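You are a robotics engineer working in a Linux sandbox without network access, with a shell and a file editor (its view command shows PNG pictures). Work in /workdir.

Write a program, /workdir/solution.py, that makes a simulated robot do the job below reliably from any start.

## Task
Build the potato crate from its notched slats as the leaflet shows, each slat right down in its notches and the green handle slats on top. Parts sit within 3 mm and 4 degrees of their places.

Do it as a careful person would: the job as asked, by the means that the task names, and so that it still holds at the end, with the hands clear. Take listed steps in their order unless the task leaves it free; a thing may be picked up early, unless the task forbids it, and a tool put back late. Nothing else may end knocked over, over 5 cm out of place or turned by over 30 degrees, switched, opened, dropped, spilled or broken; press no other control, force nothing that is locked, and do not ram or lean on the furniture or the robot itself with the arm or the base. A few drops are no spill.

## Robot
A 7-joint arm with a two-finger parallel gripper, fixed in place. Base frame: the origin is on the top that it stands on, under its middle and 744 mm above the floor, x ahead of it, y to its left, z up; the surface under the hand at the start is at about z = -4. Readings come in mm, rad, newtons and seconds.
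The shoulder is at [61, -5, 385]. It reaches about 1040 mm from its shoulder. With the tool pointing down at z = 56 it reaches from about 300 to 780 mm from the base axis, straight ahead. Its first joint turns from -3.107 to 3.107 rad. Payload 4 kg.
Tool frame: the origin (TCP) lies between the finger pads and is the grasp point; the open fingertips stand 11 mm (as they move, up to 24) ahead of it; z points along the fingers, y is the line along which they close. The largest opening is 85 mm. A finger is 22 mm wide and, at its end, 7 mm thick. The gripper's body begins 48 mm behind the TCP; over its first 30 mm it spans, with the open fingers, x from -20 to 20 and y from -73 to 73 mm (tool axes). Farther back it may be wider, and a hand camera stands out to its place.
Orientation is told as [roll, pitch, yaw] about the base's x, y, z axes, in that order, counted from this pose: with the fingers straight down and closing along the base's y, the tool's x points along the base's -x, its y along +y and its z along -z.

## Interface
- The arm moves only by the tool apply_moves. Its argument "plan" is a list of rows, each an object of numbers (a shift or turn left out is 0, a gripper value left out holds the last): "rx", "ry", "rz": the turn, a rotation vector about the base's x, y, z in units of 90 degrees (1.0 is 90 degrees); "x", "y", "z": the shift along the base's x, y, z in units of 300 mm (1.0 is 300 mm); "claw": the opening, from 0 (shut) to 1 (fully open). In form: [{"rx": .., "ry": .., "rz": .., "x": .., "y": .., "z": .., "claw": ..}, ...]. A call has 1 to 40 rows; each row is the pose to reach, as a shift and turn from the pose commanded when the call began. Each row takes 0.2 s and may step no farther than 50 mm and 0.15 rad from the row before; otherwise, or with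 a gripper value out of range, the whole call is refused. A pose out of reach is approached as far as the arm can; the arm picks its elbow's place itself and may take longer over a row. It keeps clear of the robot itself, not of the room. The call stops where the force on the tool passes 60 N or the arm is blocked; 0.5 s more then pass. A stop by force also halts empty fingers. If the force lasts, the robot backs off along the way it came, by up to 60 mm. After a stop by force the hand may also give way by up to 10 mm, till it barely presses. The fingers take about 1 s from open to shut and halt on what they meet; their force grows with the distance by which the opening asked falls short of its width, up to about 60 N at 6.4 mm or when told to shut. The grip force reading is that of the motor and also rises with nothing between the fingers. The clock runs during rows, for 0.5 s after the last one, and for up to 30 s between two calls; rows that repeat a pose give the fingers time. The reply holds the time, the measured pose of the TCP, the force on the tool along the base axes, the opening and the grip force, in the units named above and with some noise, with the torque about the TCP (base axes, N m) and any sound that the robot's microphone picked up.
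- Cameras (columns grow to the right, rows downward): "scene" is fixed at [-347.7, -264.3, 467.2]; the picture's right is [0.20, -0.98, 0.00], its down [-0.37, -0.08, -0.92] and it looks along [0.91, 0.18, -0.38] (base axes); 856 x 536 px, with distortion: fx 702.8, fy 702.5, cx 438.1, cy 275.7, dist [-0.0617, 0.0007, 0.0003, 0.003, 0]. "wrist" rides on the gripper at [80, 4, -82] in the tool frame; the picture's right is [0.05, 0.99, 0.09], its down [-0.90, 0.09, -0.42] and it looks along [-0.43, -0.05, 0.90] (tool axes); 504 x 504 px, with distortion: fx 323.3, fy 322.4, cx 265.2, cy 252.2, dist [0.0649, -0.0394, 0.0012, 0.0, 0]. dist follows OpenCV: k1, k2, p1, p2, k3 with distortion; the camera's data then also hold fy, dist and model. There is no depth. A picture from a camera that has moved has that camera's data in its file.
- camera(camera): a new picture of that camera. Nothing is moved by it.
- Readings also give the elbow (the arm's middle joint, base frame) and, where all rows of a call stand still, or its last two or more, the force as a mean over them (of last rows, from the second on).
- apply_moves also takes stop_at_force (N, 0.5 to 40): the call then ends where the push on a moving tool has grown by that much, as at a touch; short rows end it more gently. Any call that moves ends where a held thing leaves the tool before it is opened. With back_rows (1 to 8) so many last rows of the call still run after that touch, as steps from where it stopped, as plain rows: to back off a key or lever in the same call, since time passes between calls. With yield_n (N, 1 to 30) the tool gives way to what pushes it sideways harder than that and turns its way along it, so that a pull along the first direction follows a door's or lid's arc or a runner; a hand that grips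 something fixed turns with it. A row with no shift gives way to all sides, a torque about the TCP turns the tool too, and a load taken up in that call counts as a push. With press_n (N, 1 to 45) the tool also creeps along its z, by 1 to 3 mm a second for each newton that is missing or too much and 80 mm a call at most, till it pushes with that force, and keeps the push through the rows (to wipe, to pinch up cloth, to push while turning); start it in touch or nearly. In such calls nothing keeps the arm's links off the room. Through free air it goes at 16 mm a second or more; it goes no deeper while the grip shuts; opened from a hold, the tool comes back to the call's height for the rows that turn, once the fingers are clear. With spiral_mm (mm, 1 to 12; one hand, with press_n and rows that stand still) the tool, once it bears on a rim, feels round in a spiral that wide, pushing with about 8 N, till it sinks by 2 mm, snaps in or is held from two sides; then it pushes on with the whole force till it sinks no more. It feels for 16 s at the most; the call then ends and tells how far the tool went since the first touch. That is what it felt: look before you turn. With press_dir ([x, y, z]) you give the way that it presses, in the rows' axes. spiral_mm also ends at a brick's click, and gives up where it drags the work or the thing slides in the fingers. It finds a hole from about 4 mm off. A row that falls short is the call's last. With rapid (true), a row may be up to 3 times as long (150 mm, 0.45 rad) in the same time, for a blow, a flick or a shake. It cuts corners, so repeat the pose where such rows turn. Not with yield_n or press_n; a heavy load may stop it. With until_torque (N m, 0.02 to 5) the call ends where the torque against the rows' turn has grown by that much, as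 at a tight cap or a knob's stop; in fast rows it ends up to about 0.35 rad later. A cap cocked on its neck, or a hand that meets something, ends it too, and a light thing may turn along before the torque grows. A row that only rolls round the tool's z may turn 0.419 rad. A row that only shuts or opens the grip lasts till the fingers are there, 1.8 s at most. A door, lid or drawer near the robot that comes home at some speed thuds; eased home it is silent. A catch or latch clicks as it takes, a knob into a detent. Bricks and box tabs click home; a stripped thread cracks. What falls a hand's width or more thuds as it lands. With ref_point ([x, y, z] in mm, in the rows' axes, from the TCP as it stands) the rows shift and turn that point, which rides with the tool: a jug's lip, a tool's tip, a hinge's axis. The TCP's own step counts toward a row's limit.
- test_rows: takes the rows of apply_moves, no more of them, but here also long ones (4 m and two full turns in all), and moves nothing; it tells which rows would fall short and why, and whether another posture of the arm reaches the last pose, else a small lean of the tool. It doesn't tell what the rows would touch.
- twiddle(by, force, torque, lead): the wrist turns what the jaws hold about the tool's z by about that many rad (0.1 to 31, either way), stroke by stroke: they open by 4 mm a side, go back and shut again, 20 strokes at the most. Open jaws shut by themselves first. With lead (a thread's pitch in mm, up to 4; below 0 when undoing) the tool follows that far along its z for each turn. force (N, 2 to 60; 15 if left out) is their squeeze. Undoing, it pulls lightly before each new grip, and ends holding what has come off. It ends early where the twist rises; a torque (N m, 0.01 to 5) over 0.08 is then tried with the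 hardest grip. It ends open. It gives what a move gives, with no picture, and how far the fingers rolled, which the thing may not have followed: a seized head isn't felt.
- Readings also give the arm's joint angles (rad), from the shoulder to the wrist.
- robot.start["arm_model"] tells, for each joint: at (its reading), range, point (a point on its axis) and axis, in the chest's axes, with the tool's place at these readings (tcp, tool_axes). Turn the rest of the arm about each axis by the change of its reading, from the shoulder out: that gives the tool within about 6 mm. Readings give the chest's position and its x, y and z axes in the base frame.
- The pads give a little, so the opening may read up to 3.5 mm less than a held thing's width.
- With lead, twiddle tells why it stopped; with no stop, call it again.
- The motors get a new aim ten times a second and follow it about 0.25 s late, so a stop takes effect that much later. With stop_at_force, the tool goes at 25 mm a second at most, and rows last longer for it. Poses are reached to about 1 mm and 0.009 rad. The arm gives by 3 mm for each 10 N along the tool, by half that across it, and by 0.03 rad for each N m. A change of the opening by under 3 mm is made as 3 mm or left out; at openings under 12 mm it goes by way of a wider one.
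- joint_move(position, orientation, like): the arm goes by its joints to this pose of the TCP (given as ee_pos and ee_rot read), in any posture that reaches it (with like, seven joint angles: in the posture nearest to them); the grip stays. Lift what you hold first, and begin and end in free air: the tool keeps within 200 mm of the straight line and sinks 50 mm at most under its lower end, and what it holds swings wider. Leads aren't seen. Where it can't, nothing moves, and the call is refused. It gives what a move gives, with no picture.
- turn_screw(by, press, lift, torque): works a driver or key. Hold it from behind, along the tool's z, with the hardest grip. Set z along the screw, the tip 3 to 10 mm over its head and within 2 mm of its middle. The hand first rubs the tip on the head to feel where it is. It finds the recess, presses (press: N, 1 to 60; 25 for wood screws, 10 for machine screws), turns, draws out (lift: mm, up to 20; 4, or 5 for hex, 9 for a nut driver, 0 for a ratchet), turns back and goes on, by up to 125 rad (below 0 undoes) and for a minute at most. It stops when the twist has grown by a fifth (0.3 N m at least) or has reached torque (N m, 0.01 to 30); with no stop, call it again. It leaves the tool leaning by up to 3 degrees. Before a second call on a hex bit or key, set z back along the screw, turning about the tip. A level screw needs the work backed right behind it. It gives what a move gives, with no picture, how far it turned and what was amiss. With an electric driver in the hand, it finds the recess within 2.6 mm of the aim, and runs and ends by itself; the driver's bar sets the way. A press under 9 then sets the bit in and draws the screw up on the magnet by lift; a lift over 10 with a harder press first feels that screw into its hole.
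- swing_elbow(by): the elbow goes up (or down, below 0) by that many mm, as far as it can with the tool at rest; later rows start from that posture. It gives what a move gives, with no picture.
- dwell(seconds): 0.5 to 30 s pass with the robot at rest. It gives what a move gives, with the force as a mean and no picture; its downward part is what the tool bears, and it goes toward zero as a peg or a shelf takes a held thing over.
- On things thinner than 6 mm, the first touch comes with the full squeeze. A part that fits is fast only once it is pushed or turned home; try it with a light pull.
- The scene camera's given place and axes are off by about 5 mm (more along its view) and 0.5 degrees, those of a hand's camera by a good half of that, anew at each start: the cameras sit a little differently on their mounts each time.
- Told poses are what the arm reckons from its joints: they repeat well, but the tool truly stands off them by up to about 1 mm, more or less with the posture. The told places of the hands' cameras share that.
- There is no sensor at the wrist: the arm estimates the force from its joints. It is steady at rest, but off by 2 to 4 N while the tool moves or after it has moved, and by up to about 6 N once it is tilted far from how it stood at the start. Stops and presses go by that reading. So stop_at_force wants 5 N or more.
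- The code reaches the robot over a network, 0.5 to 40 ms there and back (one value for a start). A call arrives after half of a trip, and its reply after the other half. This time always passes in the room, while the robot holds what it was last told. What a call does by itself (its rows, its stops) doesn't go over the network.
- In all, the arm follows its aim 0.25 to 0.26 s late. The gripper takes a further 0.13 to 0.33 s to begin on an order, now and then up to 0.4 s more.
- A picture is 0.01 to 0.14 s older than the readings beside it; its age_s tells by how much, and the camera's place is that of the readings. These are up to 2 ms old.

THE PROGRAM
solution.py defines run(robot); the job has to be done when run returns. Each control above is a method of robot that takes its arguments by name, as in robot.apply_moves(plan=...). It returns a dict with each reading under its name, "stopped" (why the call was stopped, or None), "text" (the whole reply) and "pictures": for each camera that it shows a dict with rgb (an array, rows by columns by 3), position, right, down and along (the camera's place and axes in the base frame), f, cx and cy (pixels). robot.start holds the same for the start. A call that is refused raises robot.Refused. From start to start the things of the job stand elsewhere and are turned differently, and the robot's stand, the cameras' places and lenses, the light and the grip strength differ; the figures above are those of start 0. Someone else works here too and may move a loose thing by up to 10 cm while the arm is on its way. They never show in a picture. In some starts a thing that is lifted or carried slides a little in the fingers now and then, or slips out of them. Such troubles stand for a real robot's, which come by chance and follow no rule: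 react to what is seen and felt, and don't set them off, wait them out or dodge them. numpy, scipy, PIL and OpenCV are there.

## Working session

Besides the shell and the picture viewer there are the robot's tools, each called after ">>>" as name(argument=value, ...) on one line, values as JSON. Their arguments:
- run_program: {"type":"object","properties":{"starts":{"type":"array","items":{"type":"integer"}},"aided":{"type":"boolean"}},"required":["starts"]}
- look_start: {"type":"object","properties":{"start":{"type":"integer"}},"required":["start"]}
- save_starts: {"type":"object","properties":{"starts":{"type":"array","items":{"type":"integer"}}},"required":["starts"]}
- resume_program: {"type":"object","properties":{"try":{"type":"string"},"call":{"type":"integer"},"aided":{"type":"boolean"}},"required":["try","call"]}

Start 0 reads:
time_s: 0.0
ee_pos: [530.4, -119.7, 277.7]
ee_rot: [0.0, -0.002, 0.0]
ft_force: [0.0, 0.0, 0.0]
moment: [0.0, 0.0, 0.0]
finger_gap: 85.0
gripper_force: 0.0
joint angles: [0.218, 0.614, 0.759, 1.59, -0.457, 1.121, -2.491]
elbow: [301.9, 46.2, 726.0]
chest position: [-0.2, 0.0, 384.9]
chest axes: [[1.0, -0.0002, 0.0], [0.0002, 1.0, 0.0], [0.0, 0.0, 1.0]]
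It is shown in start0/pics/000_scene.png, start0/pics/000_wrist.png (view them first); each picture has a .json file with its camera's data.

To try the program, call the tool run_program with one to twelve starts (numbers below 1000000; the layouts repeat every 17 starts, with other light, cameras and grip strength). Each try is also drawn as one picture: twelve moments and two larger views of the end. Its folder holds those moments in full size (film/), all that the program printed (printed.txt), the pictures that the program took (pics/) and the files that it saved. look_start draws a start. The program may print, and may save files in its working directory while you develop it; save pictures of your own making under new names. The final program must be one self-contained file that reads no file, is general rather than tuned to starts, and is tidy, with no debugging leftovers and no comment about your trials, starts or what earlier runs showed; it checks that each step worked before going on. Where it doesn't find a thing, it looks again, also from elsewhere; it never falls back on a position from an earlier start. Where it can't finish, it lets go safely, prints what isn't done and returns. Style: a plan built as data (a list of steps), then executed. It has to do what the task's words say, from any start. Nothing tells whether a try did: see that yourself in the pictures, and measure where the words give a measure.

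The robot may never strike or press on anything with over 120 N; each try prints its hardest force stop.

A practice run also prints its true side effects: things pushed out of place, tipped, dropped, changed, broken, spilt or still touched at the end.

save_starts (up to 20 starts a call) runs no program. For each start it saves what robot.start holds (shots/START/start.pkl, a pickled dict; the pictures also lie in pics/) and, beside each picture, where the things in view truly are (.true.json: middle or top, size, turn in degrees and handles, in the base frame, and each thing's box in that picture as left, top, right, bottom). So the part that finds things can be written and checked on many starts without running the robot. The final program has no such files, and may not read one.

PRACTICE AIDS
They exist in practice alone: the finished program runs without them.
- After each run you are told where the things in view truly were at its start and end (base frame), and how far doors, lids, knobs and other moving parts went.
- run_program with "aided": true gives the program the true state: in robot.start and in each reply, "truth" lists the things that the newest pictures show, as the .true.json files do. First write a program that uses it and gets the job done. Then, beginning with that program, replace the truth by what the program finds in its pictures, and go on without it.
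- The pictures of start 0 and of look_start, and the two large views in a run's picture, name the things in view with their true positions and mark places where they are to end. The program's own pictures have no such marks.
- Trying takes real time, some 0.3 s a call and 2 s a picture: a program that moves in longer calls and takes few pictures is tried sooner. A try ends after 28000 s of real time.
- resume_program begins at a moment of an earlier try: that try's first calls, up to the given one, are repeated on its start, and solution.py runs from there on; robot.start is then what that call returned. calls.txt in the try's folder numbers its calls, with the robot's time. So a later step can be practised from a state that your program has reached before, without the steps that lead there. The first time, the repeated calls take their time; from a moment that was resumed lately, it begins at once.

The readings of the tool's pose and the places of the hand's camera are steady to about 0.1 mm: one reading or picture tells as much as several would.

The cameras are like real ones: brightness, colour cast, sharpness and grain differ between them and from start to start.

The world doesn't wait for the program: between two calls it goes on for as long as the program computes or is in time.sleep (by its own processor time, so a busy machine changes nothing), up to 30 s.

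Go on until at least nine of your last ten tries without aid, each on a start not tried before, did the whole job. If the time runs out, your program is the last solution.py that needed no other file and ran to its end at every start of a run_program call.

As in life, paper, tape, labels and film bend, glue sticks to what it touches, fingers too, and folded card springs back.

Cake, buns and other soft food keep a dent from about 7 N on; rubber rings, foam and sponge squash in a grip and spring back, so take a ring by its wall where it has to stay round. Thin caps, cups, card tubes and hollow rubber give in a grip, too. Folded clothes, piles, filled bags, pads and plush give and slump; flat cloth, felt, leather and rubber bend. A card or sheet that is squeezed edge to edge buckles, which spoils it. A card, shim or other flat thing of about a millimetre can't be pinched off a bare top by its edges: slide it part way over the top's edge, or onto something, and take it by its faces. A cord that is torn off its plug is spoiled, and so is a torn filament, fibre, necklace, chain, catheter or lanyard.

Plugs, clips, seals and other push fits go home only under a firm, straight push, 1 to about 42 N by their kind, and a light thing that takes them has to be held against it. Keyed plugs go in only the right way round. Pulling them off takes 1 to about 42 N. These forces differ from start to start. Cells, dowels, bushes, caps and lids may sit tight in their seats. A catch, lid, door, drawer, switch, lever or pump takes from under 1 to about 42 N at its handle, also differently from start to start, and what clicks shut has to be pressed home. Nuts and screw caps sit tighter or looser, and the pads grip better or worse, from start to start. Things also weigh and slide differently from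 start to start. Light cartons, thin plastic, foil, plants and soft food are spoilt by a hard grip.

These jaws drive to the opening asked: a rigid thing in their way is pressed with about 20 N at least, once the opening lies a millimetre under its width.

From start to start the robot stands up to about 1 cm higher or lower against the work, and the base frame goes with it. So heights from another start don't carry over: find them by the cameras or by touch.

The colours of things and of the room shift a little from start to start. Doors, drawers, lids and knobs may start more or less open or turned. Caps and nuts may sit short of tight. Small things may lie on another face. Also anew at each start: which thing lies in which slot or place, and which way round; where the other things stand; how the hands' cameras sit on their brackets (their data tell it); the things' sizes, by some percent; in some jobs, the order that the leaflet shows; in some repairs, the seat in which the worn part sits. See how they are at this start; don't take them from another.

```bash
cd /workdir; ls -laR . | head -50; cat start0/pics/*.json; nproc; free -g; python3 -c "import cv2, scipy, numpy; print(cv2.__version__, scipy.__version__, numpy.__version__)"
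```

```text
.:
total 16
drwxr-xr-x  4 agent agent 4096 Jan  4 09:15 .
drwxr-xr-x 22 root  root  4096 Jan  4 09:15 ..
drwxr-xr-x  2 agent agent 4096 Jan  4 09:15 pics
drwxr-xr-x  3 agent agent 4096 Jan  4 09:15 start0

./pics:
total 8
drwxr-xr-x 2 agent agent 4096 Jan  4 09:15 .
drwxr-xr-x 4 agent agent 4096 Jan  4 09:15 ..

./start0:
total 12
drwxr-xr-x 3 agent agent 4096 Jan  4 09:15 .
drwxr-xr-x 4 agent agent 4096 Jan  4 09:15 ..
drwxr-xr-x 2 agent agent 4096 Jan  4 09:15 pics

./start0/pics:
total 972
drwxr-xr-x 2 agent agent   4096 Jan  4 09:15 .
drwxr-xr-x 3 agent agent   4096 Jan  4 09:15 ..
-rw-r--r-- 1 agent agent    273 Jan  1  1970 000_scene.json
-rw-r--r-- 1 agent agent 623690 Jan  1  1970 000_scene.png
-rw-r--r-- 1 agent agent    271 Jan  1  1970 000_wrist.json
-rw-r--r-- 1 agent agent 350642 Jan  1  1970 000_wrist.png
{"position": [-347.7, -264.3, 467.2], "right": [0.1986, -0.9801, 0.0], "down": [-0.3747, -0.0759, -0.924], "along": [0.9056, 0.1835, -0.3823], "f": 702.8, "cx": 438.1, "cy": 275.7, "fy": 702.5, "dist": [-0.0617, 0.0007, 0.0003, 0.003, 0], "model": "radial", "age_s": 0.082}{"position": [449.4, -116.1, 359.7], "right": [-0.054, 0.9948, -0.0861], "down": [0.9011, 0.0857, 0.4251], "along": [0.4303, -0.0546, -0.901], "f": 323.3, "cx": 265.2, "cy": 252.2, "fy": 322.4, "dist": [0.0649, -0.0394, 0.0012, 0.0, 0], "model": "radial", "age_s": 0.016}2
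               total        used        free      shared  buff/cache   available
Mem:               3           0           3           0           0           3
Swap:              0           0           0
4.12.0 1.16.1 2.3.5
```

View /workdir/start0/pics/000_scene.png

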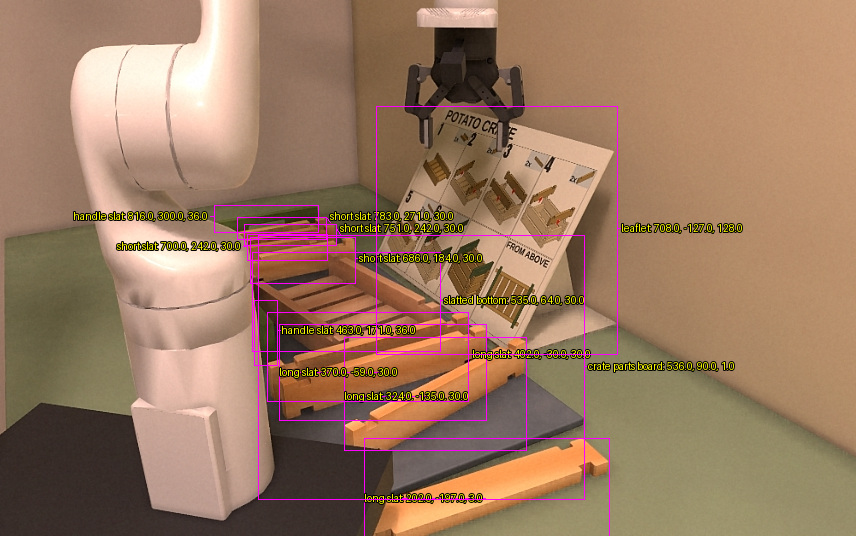

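View /workdir/start0/pics/000_wrist.png

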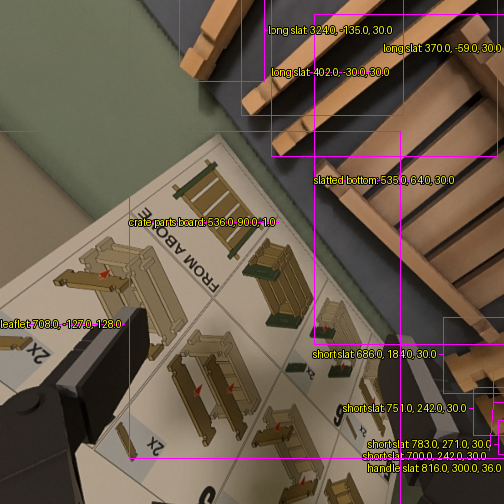

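>>> save_starts(starts=[0,1,2,3,4,5,6,7,8,9,10,11,12,13,14,15,16])

```text
shots/0: start.pkl, pics/000_scene.true.json, pics/000_wrist.true.json
shots/1: start.pkl, pics/000_scene.true.json, pics/000_wrist.true.json
shots/2: start.pkl, pics/000_scene.true.json, pics/000_wrist.true.json
shots/3: start.pkl, pics/000_scene.true.json, pics/000_wrist.true.json
shots/4: start.pkl, pics/000_scene.true.json, pics/000_wrist.true.json
shots/5: start.pkl, pics/000_scene.true.json, pics/000_wrist.true.json
shots/6: start.pkl, pics/000_scene.true.json, pics/000_wrist.true.json
shots/7: start.pkl, pics/000_scene.true.json, pics/000_wrist.true.json
shots/8: start.pkl, pics/000_scene.true.json, pics/000_wrist.true.json
shots/9: start.pkl, pics/000_scene.true.json, pics/000_wrist.true.json
shots/10: start.pkl, pics/000_scene.true.json, pics/000_wrist.true.json
shots/11: start.pkl, pics/000_scene.true.json, pics/000_wrist.true.json
shots/12: start.pkl, pics/000_scene.true.json, pics/000_wrist.true.json
shots/13: start.pkl, pics/000_scene.true.json, pics/000_wrist.true.json
shots/14: start.pkl, pics/000_scene.true.json, pics/000_wrist.true.json
shots/15: start.pkl, pics/000_scene.true.json, pics/000_wrist.true.json
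shots/16: start.pkl, pics/000_scene.true.json, pics/000_wrist.true.json
```

```bash
cd /workdir; ls shots/0 shots/0/pics; cat shots/0/pics/000_scene.true.json; echo; python3 -c "
import pickle
d=pickle.load(open('shots/0/start.pkl','rb'))
for k,v in d.items():
    if k=='pictures':
        for c,p in v.items(): print(c,{a:(b if a!='rgb' else b.shape) for a,b in p.items()})
    else: print(k,v)
"
```

```text
shots/0:
pics
start.pkl

shots/0/pics:
000_scene.json
000_scene.png
000_scene.true.json
000_wrist.json
000_wrist.png
000_wrist.true.json
{"time_s": 0.0, "things": [{"name": "slatted bottom", "centre": [535.0, 64.0, 30.0], "size": [271.0, 163.0, 45.0], "yaw": -129.0, "tilt": 0, "foot_top_z": [7.0, 52.0], "box": [252, 252, 440, 351]}, {"name": "short slat", "centre": [783.0, 271.0, 30.0], "size": [198.0, 14.0, 45.0], "yaw": -48.0, "tilt": 0, "foot_top_z": [7.0, 52.0], "box": [237, 217, 326, 239]}, {"name": "short slat", "centre": [751.0, 242.0, 30.0], "size": [198.0, 14.0, 45.0], "yaw": -48.0, "tilt": 0, "foot_top_z": [7.0, 52.0], "box": [244, 224, 336, 245]}, {"name": "long slat", "centre": [202.0, -197.0, 3.0], "size": [271.0, 14.0, 45.0], "yaw": 127.0, "tilt": 90, "foot_top_z": [-4.0, 10.0], "box": [364, 438, 609, 556]}, {"name": "long slat", "centre": [324.0, -135.0, 30.0], "size": [271.0, 14.0, 45.0], "yaw": 146.0, "tilt": 0, "foot_top_z": [7.0, 52.0], "box": [344, 337, 526, 450]}, {"name": "short slat", "centre": [700.0, 242.0, 30.0], "size": [198.0, 14.0, 45.0], "yaw": 127.0, "tilt": 0, "foot_top_z": [7.0, 52.0], "box": [247, 234, 327, 260]}, {"name": "short slat", "centre": [686.0, 184.0, 30.0], "size": [198.0, 14.0, 45.0], "yaw": -48.0, "tilt": 0, "foot_top_z": [7.0, 52.0], "box": [250, 237, 355, 283]}, {"name": "long slat", "centre": [370.0, -59.0, 30.0], "size":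 [271.0, 14.0, 45.0], "yaw": -48.0, "tilt": 0, "foot_top_z": [7.0, 52.0], "box": [279, 324, 486, 420]}, {"name": "long slat", "centre": [402.0, -30.0, 30.0], "size": [271.0, 14.0, 45.0], "yaw": -48.0, "tilt": 0, "foot_top_z": [7.0, 52.0], "box": [267, 312, 468, 401]}, {"name": "handle slat", "centre": [816.0, 300.0, 36.0], "size": [198.0, 14.0, 58.0], "yaw": -48.0, "tilt": 0, "foot_top_z": [7.0, 65.0], "box": [214, 205, 318, 232]}, {"name": "handle slat", "centre": [463.0, 171.0, 36.0], "size": [198.0, 14.0, 58.0], "yaw": -138.0, "tilt": 0, "foot_top_z": [7.0, 65.0], "box": [254, 300, 277, 365]}, {"name": "leaflet", "centre": [708.0, -127.0, 128.0], "size": [420.0, 193.0, 265.0], "yaw": -138.0, "tilt": 0, "foot_top_z": [-4.0, 261.0], "box": [376, 106, 617, 354]}, {"name": "crate parts board", "centre": [536.0, 90.0, 1.0], "size": [793.0, 319.0, 11.0], "yaw": -138.0, "tilt": 0, "foot_top_z": [-4.0, 7.0], "box": [258, 235, 584, 499]}]}
stopped None
text time_s: 0.0
ee_pos: [530.4, -119.7, 277.7]
ee_rot: [0.0, -0.002, 0.0]
ft_force: [0.0, 0.0, 0.0]
moment: [0.0, 0.0, 0.0]
finger_gap: 85.0
gripper_force: 0.0
joint angles: [0.218, 0.614, 0.759, 1.59, -0.457, 1.121, -2.491]
elbow: [301.9, 46.2, 726.0]
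chest position: [-0.2, 0.0, 384.9]
chest axes: [[1.0, -0.0002, 0.0], [0.0002, 1.0, 0.0], [0.0, 0.0, 1.0]]
time_s 0.0
ee_pos [530.4, -119.7, 277.7]
ee_rot [0.0, -0.002, 0.0]
ft_force [0.0, 0.0, 0.0]
moment [0.0, 0.0, 0.0]
finger_gap 85.0
gripper_force 0.0
joint angles [0.218, 0.614, 0.759, 1.59, -0.457, 1.121, -2.491]
elbow [301.9, 46.2, 726.0]
chest position [-0.2, 0.0, 384.9]
chest axes [[1.0, -0.0002, 0.0], [0.0002, 1.0, 0.0], [0.0, 0.0, 1.0]]
scene {'position': array([-347.7, -264.3,  467.2]), 'right': array([ 0.1986, -0.9801,  0.    ]), 'down': array([-0.3747, -0.0759, -0.924 ]), 'along': array([ 0.9056,  0.1835, -0.3823]), 'f': 702.8, 'cx': 438.1, 'cy': 275.7, 'fy': 702.5, 'dist': array([-0.0617,  0.0007,  0.0003,  0.003 ,  0.    ]), 'model': 'radial', 'age_s': 0.082, 'rgb': (536, 856, 3)}
wrist {'position': array([ 449.4, -116.1,  359.7]), 'right': array([-0.054 ,  0.9948, -0.0861]), 'down': array([0.9011, 0.0857, 0.4251]), 'along': array([ 0.4303, -0.0546, -0.901 ]), 'f': 323.3, 'cx': 265.2, 'cy': 252.2, 'fy': 322.4, 'dist': array([ 0.0649, -0.0394,  0.0012,  0.    ,  0.    ]), 'model': 'radial', 'age_s': 0.016, 'rgb': (504, 504, 3)}
arm_model {'at': [0.21886, 0.61453, 0.75904, 1.58982, -0.45658, 1.12102, -2.49128], 'range': [[-3.05433, 3.05433], [-2.19911, 2.19911], [-3.05433, 3.05433], [0.03491, 2.53073], [-3.05433, 3.05433], [-2.04204, 2.04204], [-3.05433, 3.05433]], 'point': [[60.0, 0.0, -128.3], [61.2, -5.2, 0.0], [181.0, 14.9, 171.9], [301.9, 46.5, 341.3], [453.8, -61.9, 248.4], [529.9, -119.6, 202.4], [530.2, -119.5, 35.0]], 'axis': [[0.0, 0.0, 1.0], [-0.2171, 0.9762, 0.0], [-0.5628, -0.1252, -0.8171], [0.3915, 0.8302, -0.3968], [-0.7172, 0.5455, 0.4337], [0.6055, 0.7958, 0.0005], [-0.0012, 0.0003, 1.0]], 'slides': [False, False, False, False, False, False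, False], 'tcp': [530.4, -119.5, -107.1], 'tool_axes': [[-1.0, 0.0001, -0.0012], [0.0001, 1.0, -0.0003], [0.0012, -0.0003, -1.0]]}
```

```bash
cd /workdir; cat > lst.py <<'E'
import json,sys,pickle
import numpy as np
for s in range(17):
    T={}
    for c in ['scene','wrist']:
        for t in json.load(open(f'shots/{s}/pics/000_{c}.true.json'))['things']:
            T[(t['name'],tuple(t['centre']))]=t
    d=pickle.load(open(f'shots/{s}/start.pkl','rb'))
    print('==',s,d['ee_pos'],d['ee_rot'],d['pictures']['scene']['position'])
    for k in sorted(T):
        t=T[k]; print('  ',t['name'][:12].ljust(12),[int(x) for x in t['centre']],[int(x) for x in t['size']],int(t['yaw']),t['tilt'],'r=%d'%np.hypot(*t['centre'][:2]), {a:b for a,b in t.items() if a not in ('name','centre','size','yaw','tilt','foot_top_z','box')} or '')
E
python3 lst.py | head -130
```

```text
== 0 [530.4, -119.7, 277.7] [0.0, -0.002, 0.0] [-347.7 -264.3  467.2]
   crate parts  [536, 90, 1] [793, 319, 11] -138 0 r=543 
   handle slat  [463, 171, 36] [198, 14, 58] -138 0 r=493 
   handle slat  [816, 300, 36] [198, 14, 58] -48 0 r=869 
   leaflet      [708, -127, 128] [420, 193, 265] -138 0 r=719 
   long slat    [202, -197, 3] [271, 14, 45] 127 90 r=282 
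   long slat    [324, -135, 30] [271, 14, 45] 146 0 r=351 
   long slat    [370, -59, 30] [271, 14, 45] -48 0 r=374 
   long slat    [402, -30, 30] [271, 14, 45] -48 0 r=403 
   short slat   [686, 184, 30] [198, 14, 45] -48 0 r=710 
   short slat   [700, 242, 30] [198, 14, 45] 127 0 r=740 
   short slat   [751, 242, 30] [198, 14, 45] -48 0 r=789 
   short slat   [783, 271, 30] [198, 14, 45] -48 0 r=828 
   slatted bott [535, 64, 30] [271, 163, 45] -129 0 r=538 
== 1 [449.8, 97.1, 358.9] [0.0, -0.002, 0.0] [ 692.2 -864.9  335.3]
   crate parts  [493, -8, -4] [809, 302, 11] -36 0 r=493 
   handle slat  [223, 226, 30] [191, 14, 56] 54 0 r=317 
   handle slat  [432, -91, 30] [191, 14, 56] -36 0 r=441 
   leaflet      [664, 214, 123] [420, 193, 265] -38 0 r=697 
   long slat    [641, -116, 24] [260, 14, 44] 54 0 r=651 
   long slat    [676, -142, 24] [260, 14, 44] 54 0 r=690 
   long slat    [710, -207, 24] [260, 14, 44] -124 0 r=739 
   long slat    [722, -277, 24] [260, 14, 44] -126 0 r=773 
   short slat   [259, 199, 24] [191, 14, 44] 54 0 r=326 
   short slat   [303, 178, 24] [191, 14, 44] 46 0 r=351 
   short slat   [331, 147, 24] [191, 14, 44] 54 0 r=362 
   short slat   [366, 121, 24] [191, 14, 44] 54 0 r=385 
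   slatted bott [510, 15, 24] [260, 157, 44] -36 0 r=510 
== 2 [539.7, -63.1, 333.4] [0.0, 0.0, 0.0] [1004.1 -616.3  472.1]
   crate parts  [515, 19, 4] [813, 310, 11] -34 0 r=515 
   handle slat  [234, 242, 37] [186, 14, 54] 56 0 r=336 
   handle slat  [455, -69, 37] [186, 14, 54] -34 0 r=460 
   leaflet      [665, 262, 131] [420, 193, 265] -37 0 r=714 
   long slat    [667, -84, 31] [254, 14, 43] 56 0 r=672 
   long slat    [704, -108, 31] [254, 14, 43] 56 0 r=712 
   long slat    [741, -133, 31] [254, 14, 43] 56 0 r=752 
   long slat    [778, -158, 31] [254, 14, 43] 56 0 r=793 
   short slat   [271, 217, 31] [186, 14, 43] 56 0 r=347 
   short slat   [308, 193, 31] [186, 14, 43] 56 0 r=363 
   short slat   [345, 168, 31] [186, 14, 43] 56 0 r=383 
   short slat   [382, 143, 31] [186, 14, 43] 56 0 r=407 
   slatted bott [513, 24, 31] [254, 153, 43] -32 0 r=513 
== 3 [508.7, 5.7, 329.2] [0.0, -0.002, -0.002] [ 361.9  293.6 1073.6]
   crate parts  [503, 65, 0] [819, 307, 12] -139 0 r=507 
   handle slat  [433, 144, 33] [187, 14, 54] -139 0 r=456 
   handle slat  [793, 279, 33] [187, 14, 54] -49 0 r=840 
   leaflet      [700, -143, 127] [420, 193, 265] -137 0 r=714 
   long slat    [215, -196, 27] [255, 14, 43] -79 0 r=290 
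   long slat    [295, -116, 27] [255, 14, 43] -49 0 r=316 
   long slat    [329, -87, 27] [255, 14, 43] -49 0 r=340 
   long slat    [363, -57, 27] [255, 14, 43] -49 0 r=367 
   short slat   [657, 161, 27] [187, 14, 43] -49 0 r=676 
   short slat   [691, 191, 27] [187, 14, 43] -49 0 r=716 
   short slat   [725, 220, 27] [187, 14, 43] -49 0 r=757 
   short slat   [759, 250, 27] [187, 14, 43] -49 0 r=799 
   slatted bott [536, 41, 27] [255, 154, 43] -133 0 r=537 
== 4 [495.3, 223.5, 277.6] [0.0, 0.0, 0.0] [-194.2 -317.6  444.5]
   crate parts  [490, 149, -1] [810, 311, 11] -128 0 r=512 
   handle slat  [405, 214, 33] [195, 14, 57] -128 0 r=458 
   handle slat  [730, 413, 33] [195, 14, 57] -38 0 r=838 
   leaflet      [713, -13, 126] [420, 193, 265] -126 0 r=713 
   long slat    [280, -93, 27] [266, 14, 45] -45 0 r=295 
   long slat    [324, -67, 27] [266, 14, 45] -38 0 r=330 
   long slat    [351, -32, 27] [266, 14, 45] -38 0 r=352 
   long slat    [378, 3, 27] [266, 14, 45] -38 0 r=378 
   short slat   [622, 272, 27] [195, 14, 45] -38 0 r=678 
   short slat   [649, 308, 27] [195, 14, 45] -38 0 r=718 
   short slat   [676, 343, 27] [195, 14, 45] -38 0 r=758 
   short slat   [703, 378, 27] [195, 14, 45] -38 0 r=798 
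   slatted bott [513, 131, 27] [266, 160, 45] -128 0 r=529 
== 5 [543.2, 0.1, 315.7] [0.0, 0.0, 0.0] [ 898.5 -887.3  443.7]
   crate parts  [532, -49, 4] [776, 305, 12] -35 0 r=534 
   handle slat  [270, 171, 39] [204, 15, 60] 55 0 r=319 
   handle slat  [471, -135, 39] [204, 15, 60] -35 0 r=489 
   leaflet      [694, 177, 130] [420, 193, 265] -37 0 r=716 
   long slat    [655, -160, 33] [279, 15, 47] -121 0 r=674 
   long slat    [710, -175, 33] [279, 15, 47] 55 0 r=731 
   long slat    [744, -200, 33] [279, 15, 47] 55 0 r=770 
   long slat    [841, -231, 33] [279, 15, 47] 38 0 r=872 
   short slat   [305, 146, 33] [204, 15, 47] 55 0 r=338 
   short slat   [340, 122, 33] [204, 15, 47] 55 0 r=361 
   short slat   [374, 97, 33] [204, 15, 47] 55 0 r=386 
   short slat   [409, 73, 33] [204, 15, 47] 55 0 r=415 
   slatted bott [548, -26, 33] [279, 168, 47] -35 0 r=548 
== 6 [540.2, 61.1, 339.1] [0.0, -0.002, 0.001] [1004.  -670.9  531.1]
   crate parts  [558, -48, 2] [778, 316, 11] -36 0 r=560 
   handle slat  [300, 178, 34] [181, 13, 53] 54 0 r=348 
   handle slat  [494, -136, 34] [181, 13, 53] -36 0 r=512 
   leaflet      [734, 174, 129] [420, 193, 265] -34 0 r=754 
   long slat    [700, -152, 28] [247, 13, 42] 54 0 r=716 
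   long slat    [734, -177, 28] [247, 13, 42] 54 0 r=755 
   long slat    [769, -202, 28] [247, 13, 42] 54 0 r=795 
   long slat    [803, -228, 28] [247, 13, 42] 54 0 r=834 
   short slat   [334, 153, 28] [181, 13, 42] 54 0 r=367 
   short slat   [368, 128, 28] [181, 13, 42] 54 0 r=389 
   short slat   [376, 90, 28] [181, 13, 42] 51 0 r=386 
   short slat   [437, 77, 28] [181, 13, 42] 54 0 r=443 
   slatted bott [575, -24, 28] [247, 149, 42] -36 0 r=575 
== 7 [439.6, 86.2, 363.7] [0.0, -0.004, 0.0] [ 477.8 1017.1  389.5]
   crate parts  [524, 156, 1] [776, 313, 12] -134 0 r=546 
   handle slat  [447, 232, 34] [188, 14, 55] -134 0 r=503 
   handle slat  [784, 379, 34] [188, 14, 55] -44 0 r=870 
   leaflet      [707, -46, 128] [420, 193, 265] -135 0 r=708 
   long slat    [257, -78, 29] [256, 14, 43] -34 0 r=268 
   long slat    [342, -30, 29] [256, 14, 43] -44 0 r=343 
   long slat    [372, 1, 29] [256, 14, 43] -44 0 r=372 
   long slat    [401, 31, 29] [256, 14, 43] -44 0 r=402 
   short slat   [665, 258, 29] [188, 14, 43] -44 0 r=713 
   short slat   [693, 279, 29] [188, 14, 43] -44 0 r=747 
   short slat   [724, 319, 29] [188, 14, 43] -44 0 r=791 
   short slat   [754, 349, 29] [188, 14, 43] -44 0 r=830 
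   slatted bott [545, 136, 29] [256, 155, 43] -134 0 r=561 
== 8 [451.7, 183.4, 291.3] [0.0, 0.0, 0.0] [ 907.1 -886.8  394.8]
   crate parts  [556, -62, 4] [784, 308, 12] -37 0 r=559 
   handle slat  [298, 168, 40] [204, 15, 60] 53 0 r=342 
   handle slat  [493, -146, 40] [204, 15, 60] -37 0 r=514 
   leaflet      [708, 181, 131] [420, 193, 265] -35 0 r=730 
   long slat    [698, -168, 33] [279, 15, 47] 53 0 r=717 
   long slat    [732, -194, 33] [279, 15, 47] 53 0 r=757 
   long slat    [767, -220, 33] [279, 15, 47] 53 0 r=797 
   long slat    [864, -291, 33] [279, 15, 47] 53 0 r=911 
   short slat   [332, 142, 33] [204, 15, 47] 53 0 r=361 
   short slat   [367, 116, 33] [204, 15, 47] 53 0 r=384 
   short slat   [401, 91, 33] [204, 15, 47] 53 0 r=411 
   short slat   [408, 41, 33] [204, 15, 47] 49 0 r=410 
   slatted bott [574, -39, 33] [279, 168, 47] -37 0 r=575 
== 9 [517.5, 1.3, 305.4] [0.0, -0.002, -0.002] [ 709.6  704.6 1171.7]
   crate parts  [520, -11, 3] [793, 316, 12] -143 0 r=520 
   handle slat  [455, 76, 35] [180, 13, 52] -143 0 r=461 
   handle slat  [816, 174, 35] [180, 13, 52] -53 0 r=834 
```

```bash
cd /workdir; cat > mont.py <<'E'
import sys,cv2,numpy as np
out=sys.argv[1]; cols=int(sys.argv[2]); sc=float(sys.argv[3]); fs=sys.argv[4:]
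ims=[cv2.resize(cv2.imread(f),None,fx=sc,fy=sc,interpolation=cv2.INTER_AREA if sc<1 else cv2.INTER_CUBIC) for f in fs]
h=max(i.shape[0] for i in ims); w=max(i.shape[1] for i in ims)
rows=(len(ims)+cols-1)//cols
M=np.zeros((rows*h,cols*w,3),np.uint8)
for k,i in enumerate(ims):
    r,c=divmod(k,cols); M[r*h:r*h+i.shape[0],c*w:c*w+i.shape[1]]=i
cv2.imwrite(out,M)
E
python3 mont.py /tmp/m.png 3 0.7 shots/{1,2,3,4,5,6,7,8,9}/pics/000_scene.png
```

```text
(no output)
```

View /tmp/m.png

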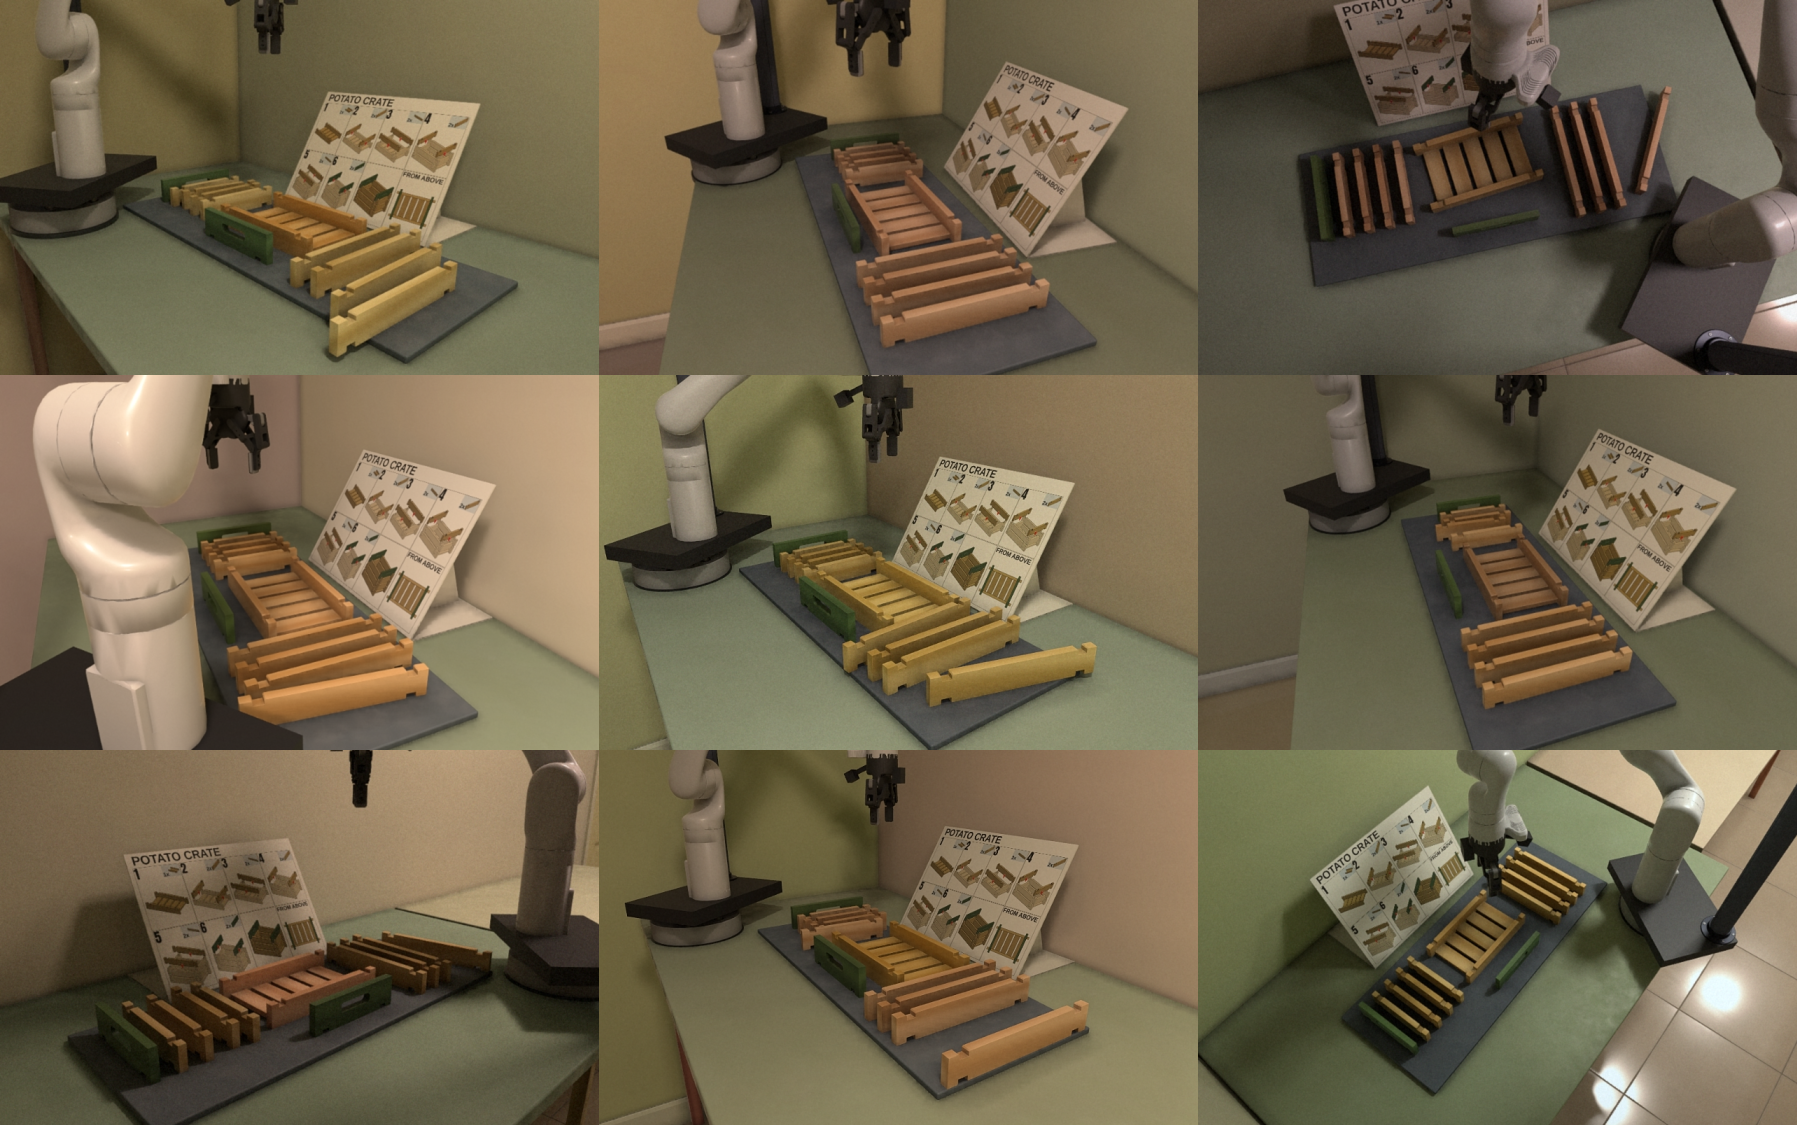

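```bash
cd /workdir; python3 lst.py | tail -n +127; python3 mont.py /tmp/m.png 3 0.7 shots/{10,11,12,13,14,15,16}/pics/000_scene.png
```

```text
== 9 [517.5, 1.3, 305.4] [0.0, -0.002, -0.002] [ 709.6  704.6 1171.7]
   crate parts  [520, -11, 3] [793, 316, 12] -143 0 r=520 
   handle slat  [455, 76, 35] [180, 13, 52] -143 0 r=461 
   handle slat  [816, 174, 35] [180, 13, 52] -53 0 r=834 
   leaflet      [712, -222, 129] [420, 193, 265] -144 0 r=745 
   long slat    [272, -196, 29] [246, 13, 41] -53 0 r=335 
   long slat    [307, -170, 29] [246, 13, 41] -53 0 r=350 
   long slat    [342, -144, 29] [246, 13, 41] -53 0 r=371 
   long slat    [376, -118, 29] [246, 13, 41] -53 0 r=394 
   short slat   [677, 70, 29] [180, 13, 41] -53 0 r=680 
   short slat   [712, 96, 29] [180, 13, 41] -53 0 r=718 
   short slat   [747, 122, 29] [180, 13, 41] -53 0 r=756 
   short slat   [782, 148, 29] [180, 13, 41] -53 0 r=795 
   slatted bott [538, -35, 29] [246, 148, 41] -143 0 r=539 
== 10 [473.2, -267.1, 363.8] [0.0, 0.0, 0.002] [554.  708.  891.4]
   handle slat  [432, 198, 34] [180, 13, 53] -132 0 r=475 
   handle slat  [770, 368, 34] [180, 13, 53] -42 0 r=853 
   leaflet      [741, -57, 129] [420, 193, 265] -132 0 r=743 
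   long slat    [256, -60, 28] [246, 13, 41] 140 0 r=262 
   long slat    [331, -75, 28] [246, 13, 41] -42 0 r=339 
   long slat    [360, -42, 28] [246, 13, 41] -42 0 r=362 
   long slat    [390, -9, 28] [246, 13, 41] -42 0 r=390 
   short slat   [652, 237, 28] [180, 13, 41] -42 0 r=693 
   short slat   [682, 270, 28] [180, 13, 41] -42 0 r=733 
   short slat   [711, 302, 28] [180, 13, 41] -42 0 r=772 
   short slat   [741, 335, 28] [180, 13, 41] -42 0 r=813 
   slatted bott [511, 91, 28] [246, 148, 41] 47 0 r=519 
== 11 [316.3, 389.5, 295.0] [0.002, 0.0, -0.001] [1093. -527.  362.]
   crate parts  [539, 180, 0] [823, 316, 12] -13 0 r=568 
   handle slat  [194, 292, 35] [200, 15, 58] 77 0 r=350 
   handle slat  [514, 75, 35] [200, 15, 58] -13 0 r=519 
   leaflet      [607, 452, 127] [420, 193, 265] -15 0 r=756 
   long slat    [720, 137, 29] [272, 15, 46] 77 0 r=732 
   long slat    [764, 127, 29] [272, 15, 46] 77 0 r=774 
   long slat    [808, 117, 29] [272, 15, 46] 77 0 r=816 
   long slat    [886, 118, 29] [272, 15, 46] 69 0 r=893 
   short slat   [238, 282, 29] [200, 15, 46] 77 0 r=369 
   short slat   [281, 272, 29] [200, 15, 46] 77 0 r=391 
   short slat   [325, 261, 29] [200, 15, 46] 77 0 r=416 
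   short slat   [369, 251, 29] [200, 15, 46] 77 0 r=446 
   slatted bott [546, 209, 29] [272, 164, 46] -13 0 r=584 
== 12 [512.4, -182.8, 319.8] [0.0, -0.002, 0.0] [-2125.1  -109.7  1120.2]
   crate parts  [535, 26, 0] [816, 299, 11] -149 0 r=535 
   handle slat  [482, 114, 35] [197, 14, 57] -149 0 r=495 
   handle slat  [857, 186, 35] [197, 14, 57] -59 0 r=876 
   leaflet      [678, -201, 127] [420, 193, 265] -150 0 r=707 
   long slat    [214, -194, 28] [269, 14, 45] -80 0 r=288 
   long slat    [300, -115, 28] [269, 14, 45] -59 0 r=321 
   long slat    [338, -92, 28] [269, 14, 45] -59 0 r=350 
   long slat    [377, -69, 28] [269, 14, 45] -59 0 r=383 
   short slat   [703, 94, 28] [197, 14, 45] -59 0 r=709 
   short slat   [742, 117, 28] [197, 14, 45] -59 0 r=751 
   short slat   [780, 140, 28] [197, 14, 45] -59 0 r=792 
   short slat   [818, 163, 28] [197, 14, 45] -59 0 r=834 
   slatted bott [549, 2, 28] [269, 162, 45] -149 0 r=549 
== 13 [467.8, 157.5, 364.3] [-0.002, -0.002, -0.001] [ 352.2 1001.1  525.6]
   crate parts  [501, 153, 5] [837, 297, 12] -130 0 r=523 
   handle slat  [423, 219, 39] [194, 14, 57] -130 0 r=476 
   handle slat  [760, 415, 39] [194, 14, 57] -40 0 r=865 
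   leaflet      [661, -72, 131] [420, 193, 265] -129 0 r=664 
   long slat    [274, -133, 33] [265, 14, 44] 107 0 r=304 
   long slat    [319, -61, 33] [265, 14, 44] -40 0 r=324 
   long slat    [349, -26, 33] [265, 14, 44] -40 0 r=349 
   long slat    [378, 9, 33] [265, 14, 44] -40 0 r=378 
   short slat   [642, 275, 33] [194, 14, 44] -40 0 r=698 
   short slat   [671, 310, 33] [194, 14, 44] -40 0 r=739 
   short slat   [701, 345, 33] [194, 14, 44] -40 0 r=781 
   short slat   [731, 380, 33] [194, 14, 44] -40 0 r=823 
   slatted bott [522, 135, 33] [265, 160, 44] -130 0 r=539 
== 14 [409.9, -331.8, 352.5] [0.0, 0.0, -0.003] [1041.1 -762.3  439.2]
   handle slat  [273, 166, 41] [203, 15, 59] 56 0 r=319 
   handle slat  [500, -145, 41] [203, 15, 59] -34 0 r=520 
   long slat    [711, -164, 35] [278, 15, 47] 56 0 r=729 
   long slat    [749, -189, 35] [278, 15, 47] 56 0 r=772 
   long slat    [786, -214, 35] [278, 15, 47] 56 0 r=814 
   long slat    [823, -240, 35] [278, 15, 47] 56 0 r=857 
   short slat   [300, 119, 35] [203, 15, 47] 61 0 r=322 
   short slat   [348, 115, 35] [203, 15, 47] 56 0 r=366 
   short slat   [385, 90, 35] [203, 15, 47] 56 0 r=395 
   short slat   [422, 65, 35] [203, 15, 47] 56 0 r=426 
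   slatted bott [573, -37, 35] [278, 167, 47] -34 0 r=574 
== 15 [434.8, 156.7, 274.0] [0.0, 0.0, 0.0] [ 415.1  217.3 1047.8]
   crate parts  [538, 8, -4] [811, 307, 12] -147 0 r=538 
   handle slat  [480, 96, 29] [187, 14, 55] -147 0 r=489 
   handle slat  [852, 177, 29] [187, 14, 55] -57 0 r=870 
   long slat    [192, -167, 23] [255, 14, 43] 122 0 r=254 
   long slat    [309, -140, 23] [255, 14, 43] -57 0 r=339 
   long slat    [346, -116, 23] [255, 14, 43] -57 0 r=364 
   long slat    [384, -92, 23] [255, 14, 43] -57 0 r=394 
   short slat   [703, 80, 23] [187, 14, 43] -57 0 r=707 
   short slat   [740, 104, 23] [187, 14, 43] -57 0 r=747 
   short slat   [778, 129, 23] [187, 14, 43] -57 0 r=788 
   short slat   [815, 153, 23] [187, 14, 43] -57 0 r=829 
   slatted bott [553, -17, 23] [255, 154, 43] -147 0 r=553 
== 16 [504.3, -202.2, 307.9] [0.0, 0.0, 0.0] [ 953.7 -806.5  396.9]
   crate parts  [563, -6, 5] [795, 300, 11] -34 0 r=563 
   handle slat  [289, 212, 40] [200, 15, 58] 56 0 r=358 
   handle slat  [505, -91, 40] [200, 15, 58] -34 0 r=513 
   long slat    [677, -161, 33] [273, 15, 46] 59 0 r=695 
   long slat    [748, -130, 33] [273, 15, 46] 56 0 r=759 
   long slat    [818, -160, 33] [273, 15, 46] -131 0 r=833 
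   long slat    [821, -270, 33] [273, 15, 46] -124 0 r=864 
   short slat   [325, 188, 33] [200, 15, 46] 56 0 r=375 
   short slat   [361, 164, 33] [200, 15, 46] 56 0 r=396 
   short slat   [397, 139, 33] [200, 15, 46] 56 0 r=420 
   short slat   [433, 115, 33] [200, 15, 46] 56 0 r=448 
   slatted bott [578, 17, 33] [273, 165, 46] -34 0 r=578 
```

View /tmp/m.png

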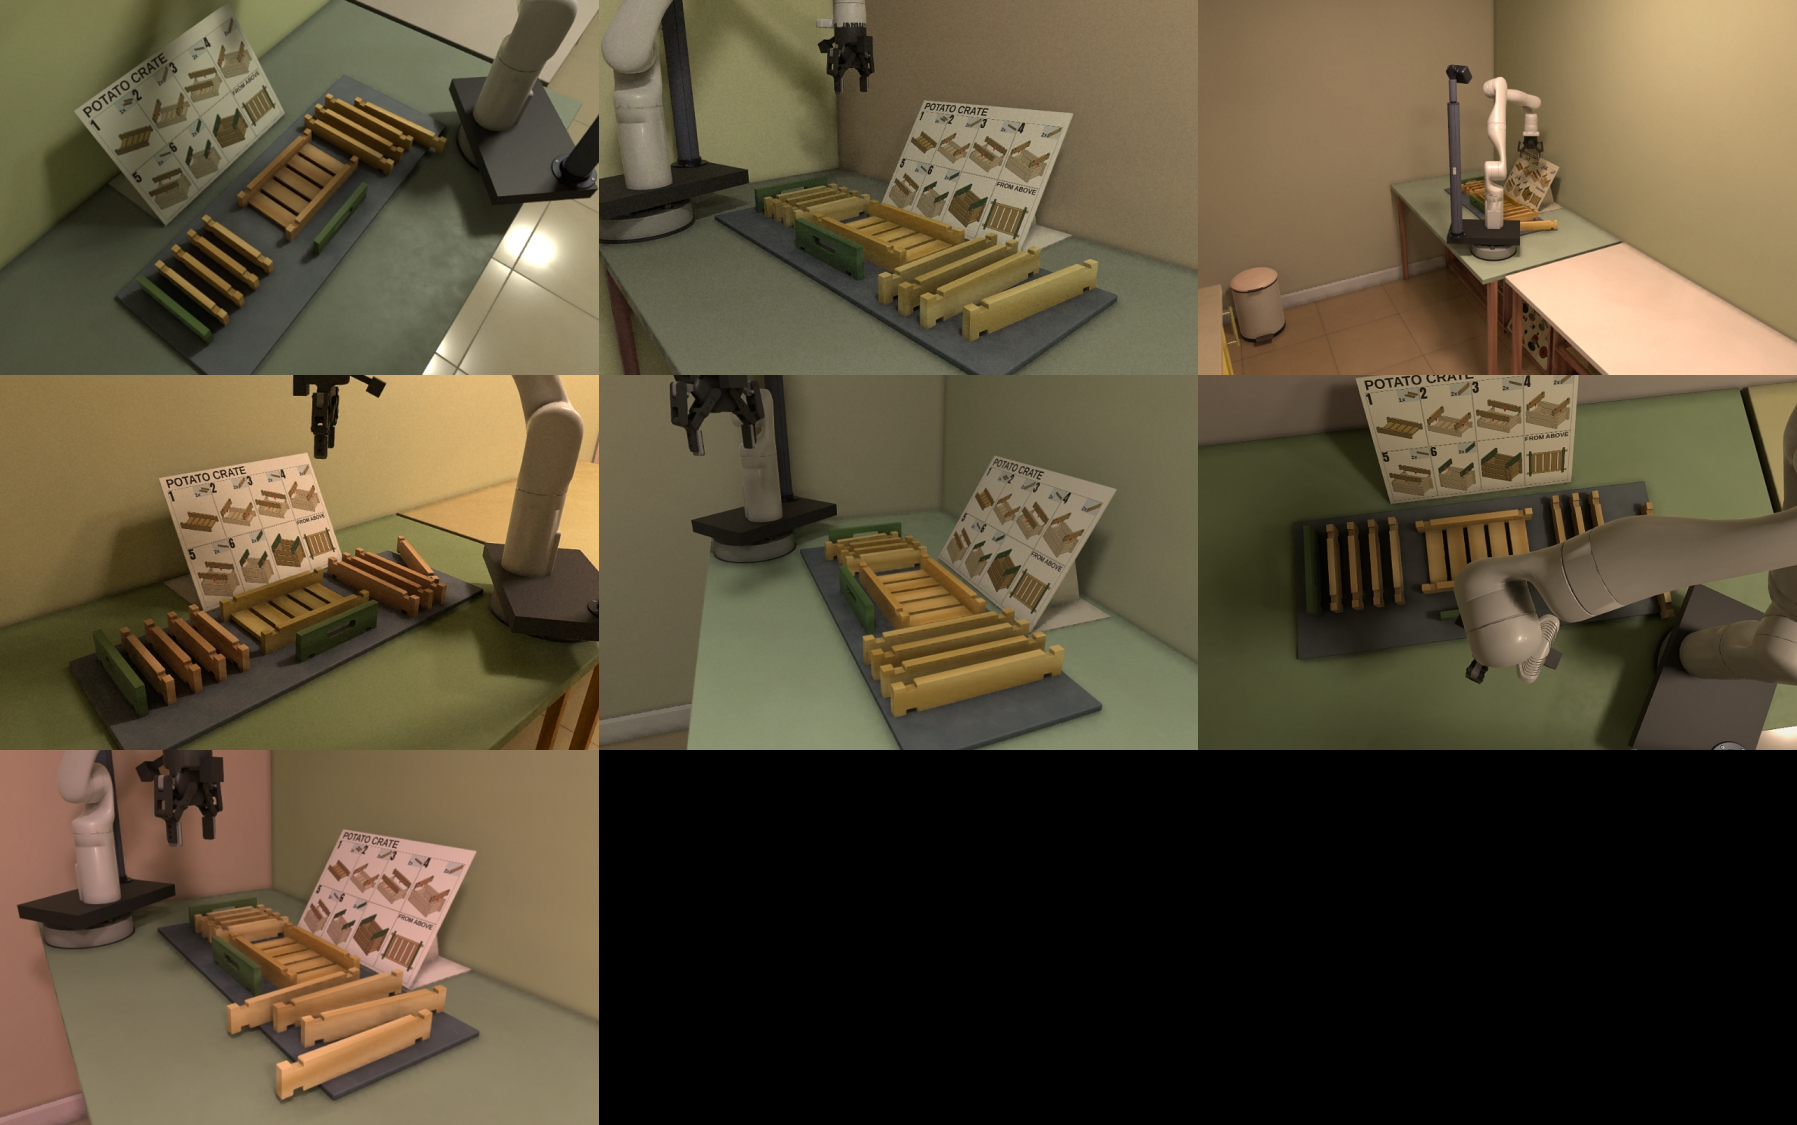

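>>> look_start(start=2)

```text
time_s: 0.0
ee_pos: [539.7, -63.1, 333.4]
ee_rot: [0.0, 0.0, 0.0]
ft_force: [0.0, 0.0, 0.0]
moment: [0.0, 0.0, 0.0]
finger_gap: 85.1
gripper_force: 0.0
joint angles: [0.403, 0.576, 0.887, 1.499, -0.456, 1.283, -2.608]
elbow: [278.2, 85.1, 735.2]
chest position: [0.1, 0.2, 384.6]
chest axes: [[1.0, 0.0, 0.0], [0.0, 1.0, 0.0], [0.0, 0.0, 1.0]]
pictures: runs/002_start2/pics/000_scene.png, runs/002_start2/pics/000_wrist.png
```

>>> save_starts(starts=[17,18,19,20,21,22,23,24,25,26,27,28,29,30,31,32,33,34,51,68])

```text
shots/17: start.pkl, pics/000_scene.true.json, pics/000_wrist.true.json
shots/18: start.pkl, pics/000_scene.true.json, pics/000_wrist.true.json
shots/19: start.pkl, pics/000_scene.true.json, pics/000_wrist.true.json
shots/20: start.pkl, pics/000_scene.true.json, pics/000_wrist.true.json
shots/21: start.pkl, pics/000_scene.true.json, pics/000_wrist.true.json
shots/22: start.pkl, pics/000_scene.true.json, pics/000_wrist.true.json
shots/23: start.pkl, pics/000_scene.true.json, pics/000_wrist.true.json
shots/24: start.pkl, pics/000_scene.true.json, pics/000_wrist.true.json
shots/25: start.pkl, pics/000_scene.true.json, pics/000_wrist.true.json
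shots/26: start.pkl, pics/000_scene.true.json, pics/000_wrist.true.json
shots/27: start.pkl, pics/000_scene.true.json, pics/000_wrist.true.json
shots/28: start.pkl, pics/000_scene.true.json, pics/000_wrist.true.json
shots/29: start.pkl, pics/000_scene.true.json, pics/000_wrist.true.json
shots/30: start.pkl, pics/000_scene.true.json, pics/000_wrist.true.json
shots/31: start.pkl, pics/000_scene.true.json, pics/000_wrist.true.json
shots/32: start.pkl, pics/000_scene.true.json, pics/000_wrist.true.json
shots/33: start.pkl, pics/000_scene.true.json, pics/000_wrist.true.json
shots/34: start.pkl, pics/000_scene.true.json, pics/000_wrist.true.json
shots/51: start.pkl, pics/000_scene.true.json, pics/000_wrist.true.json
shots/68: start.pkl, pics/000_scene.true.json, pics/000_wrist.true.json
```

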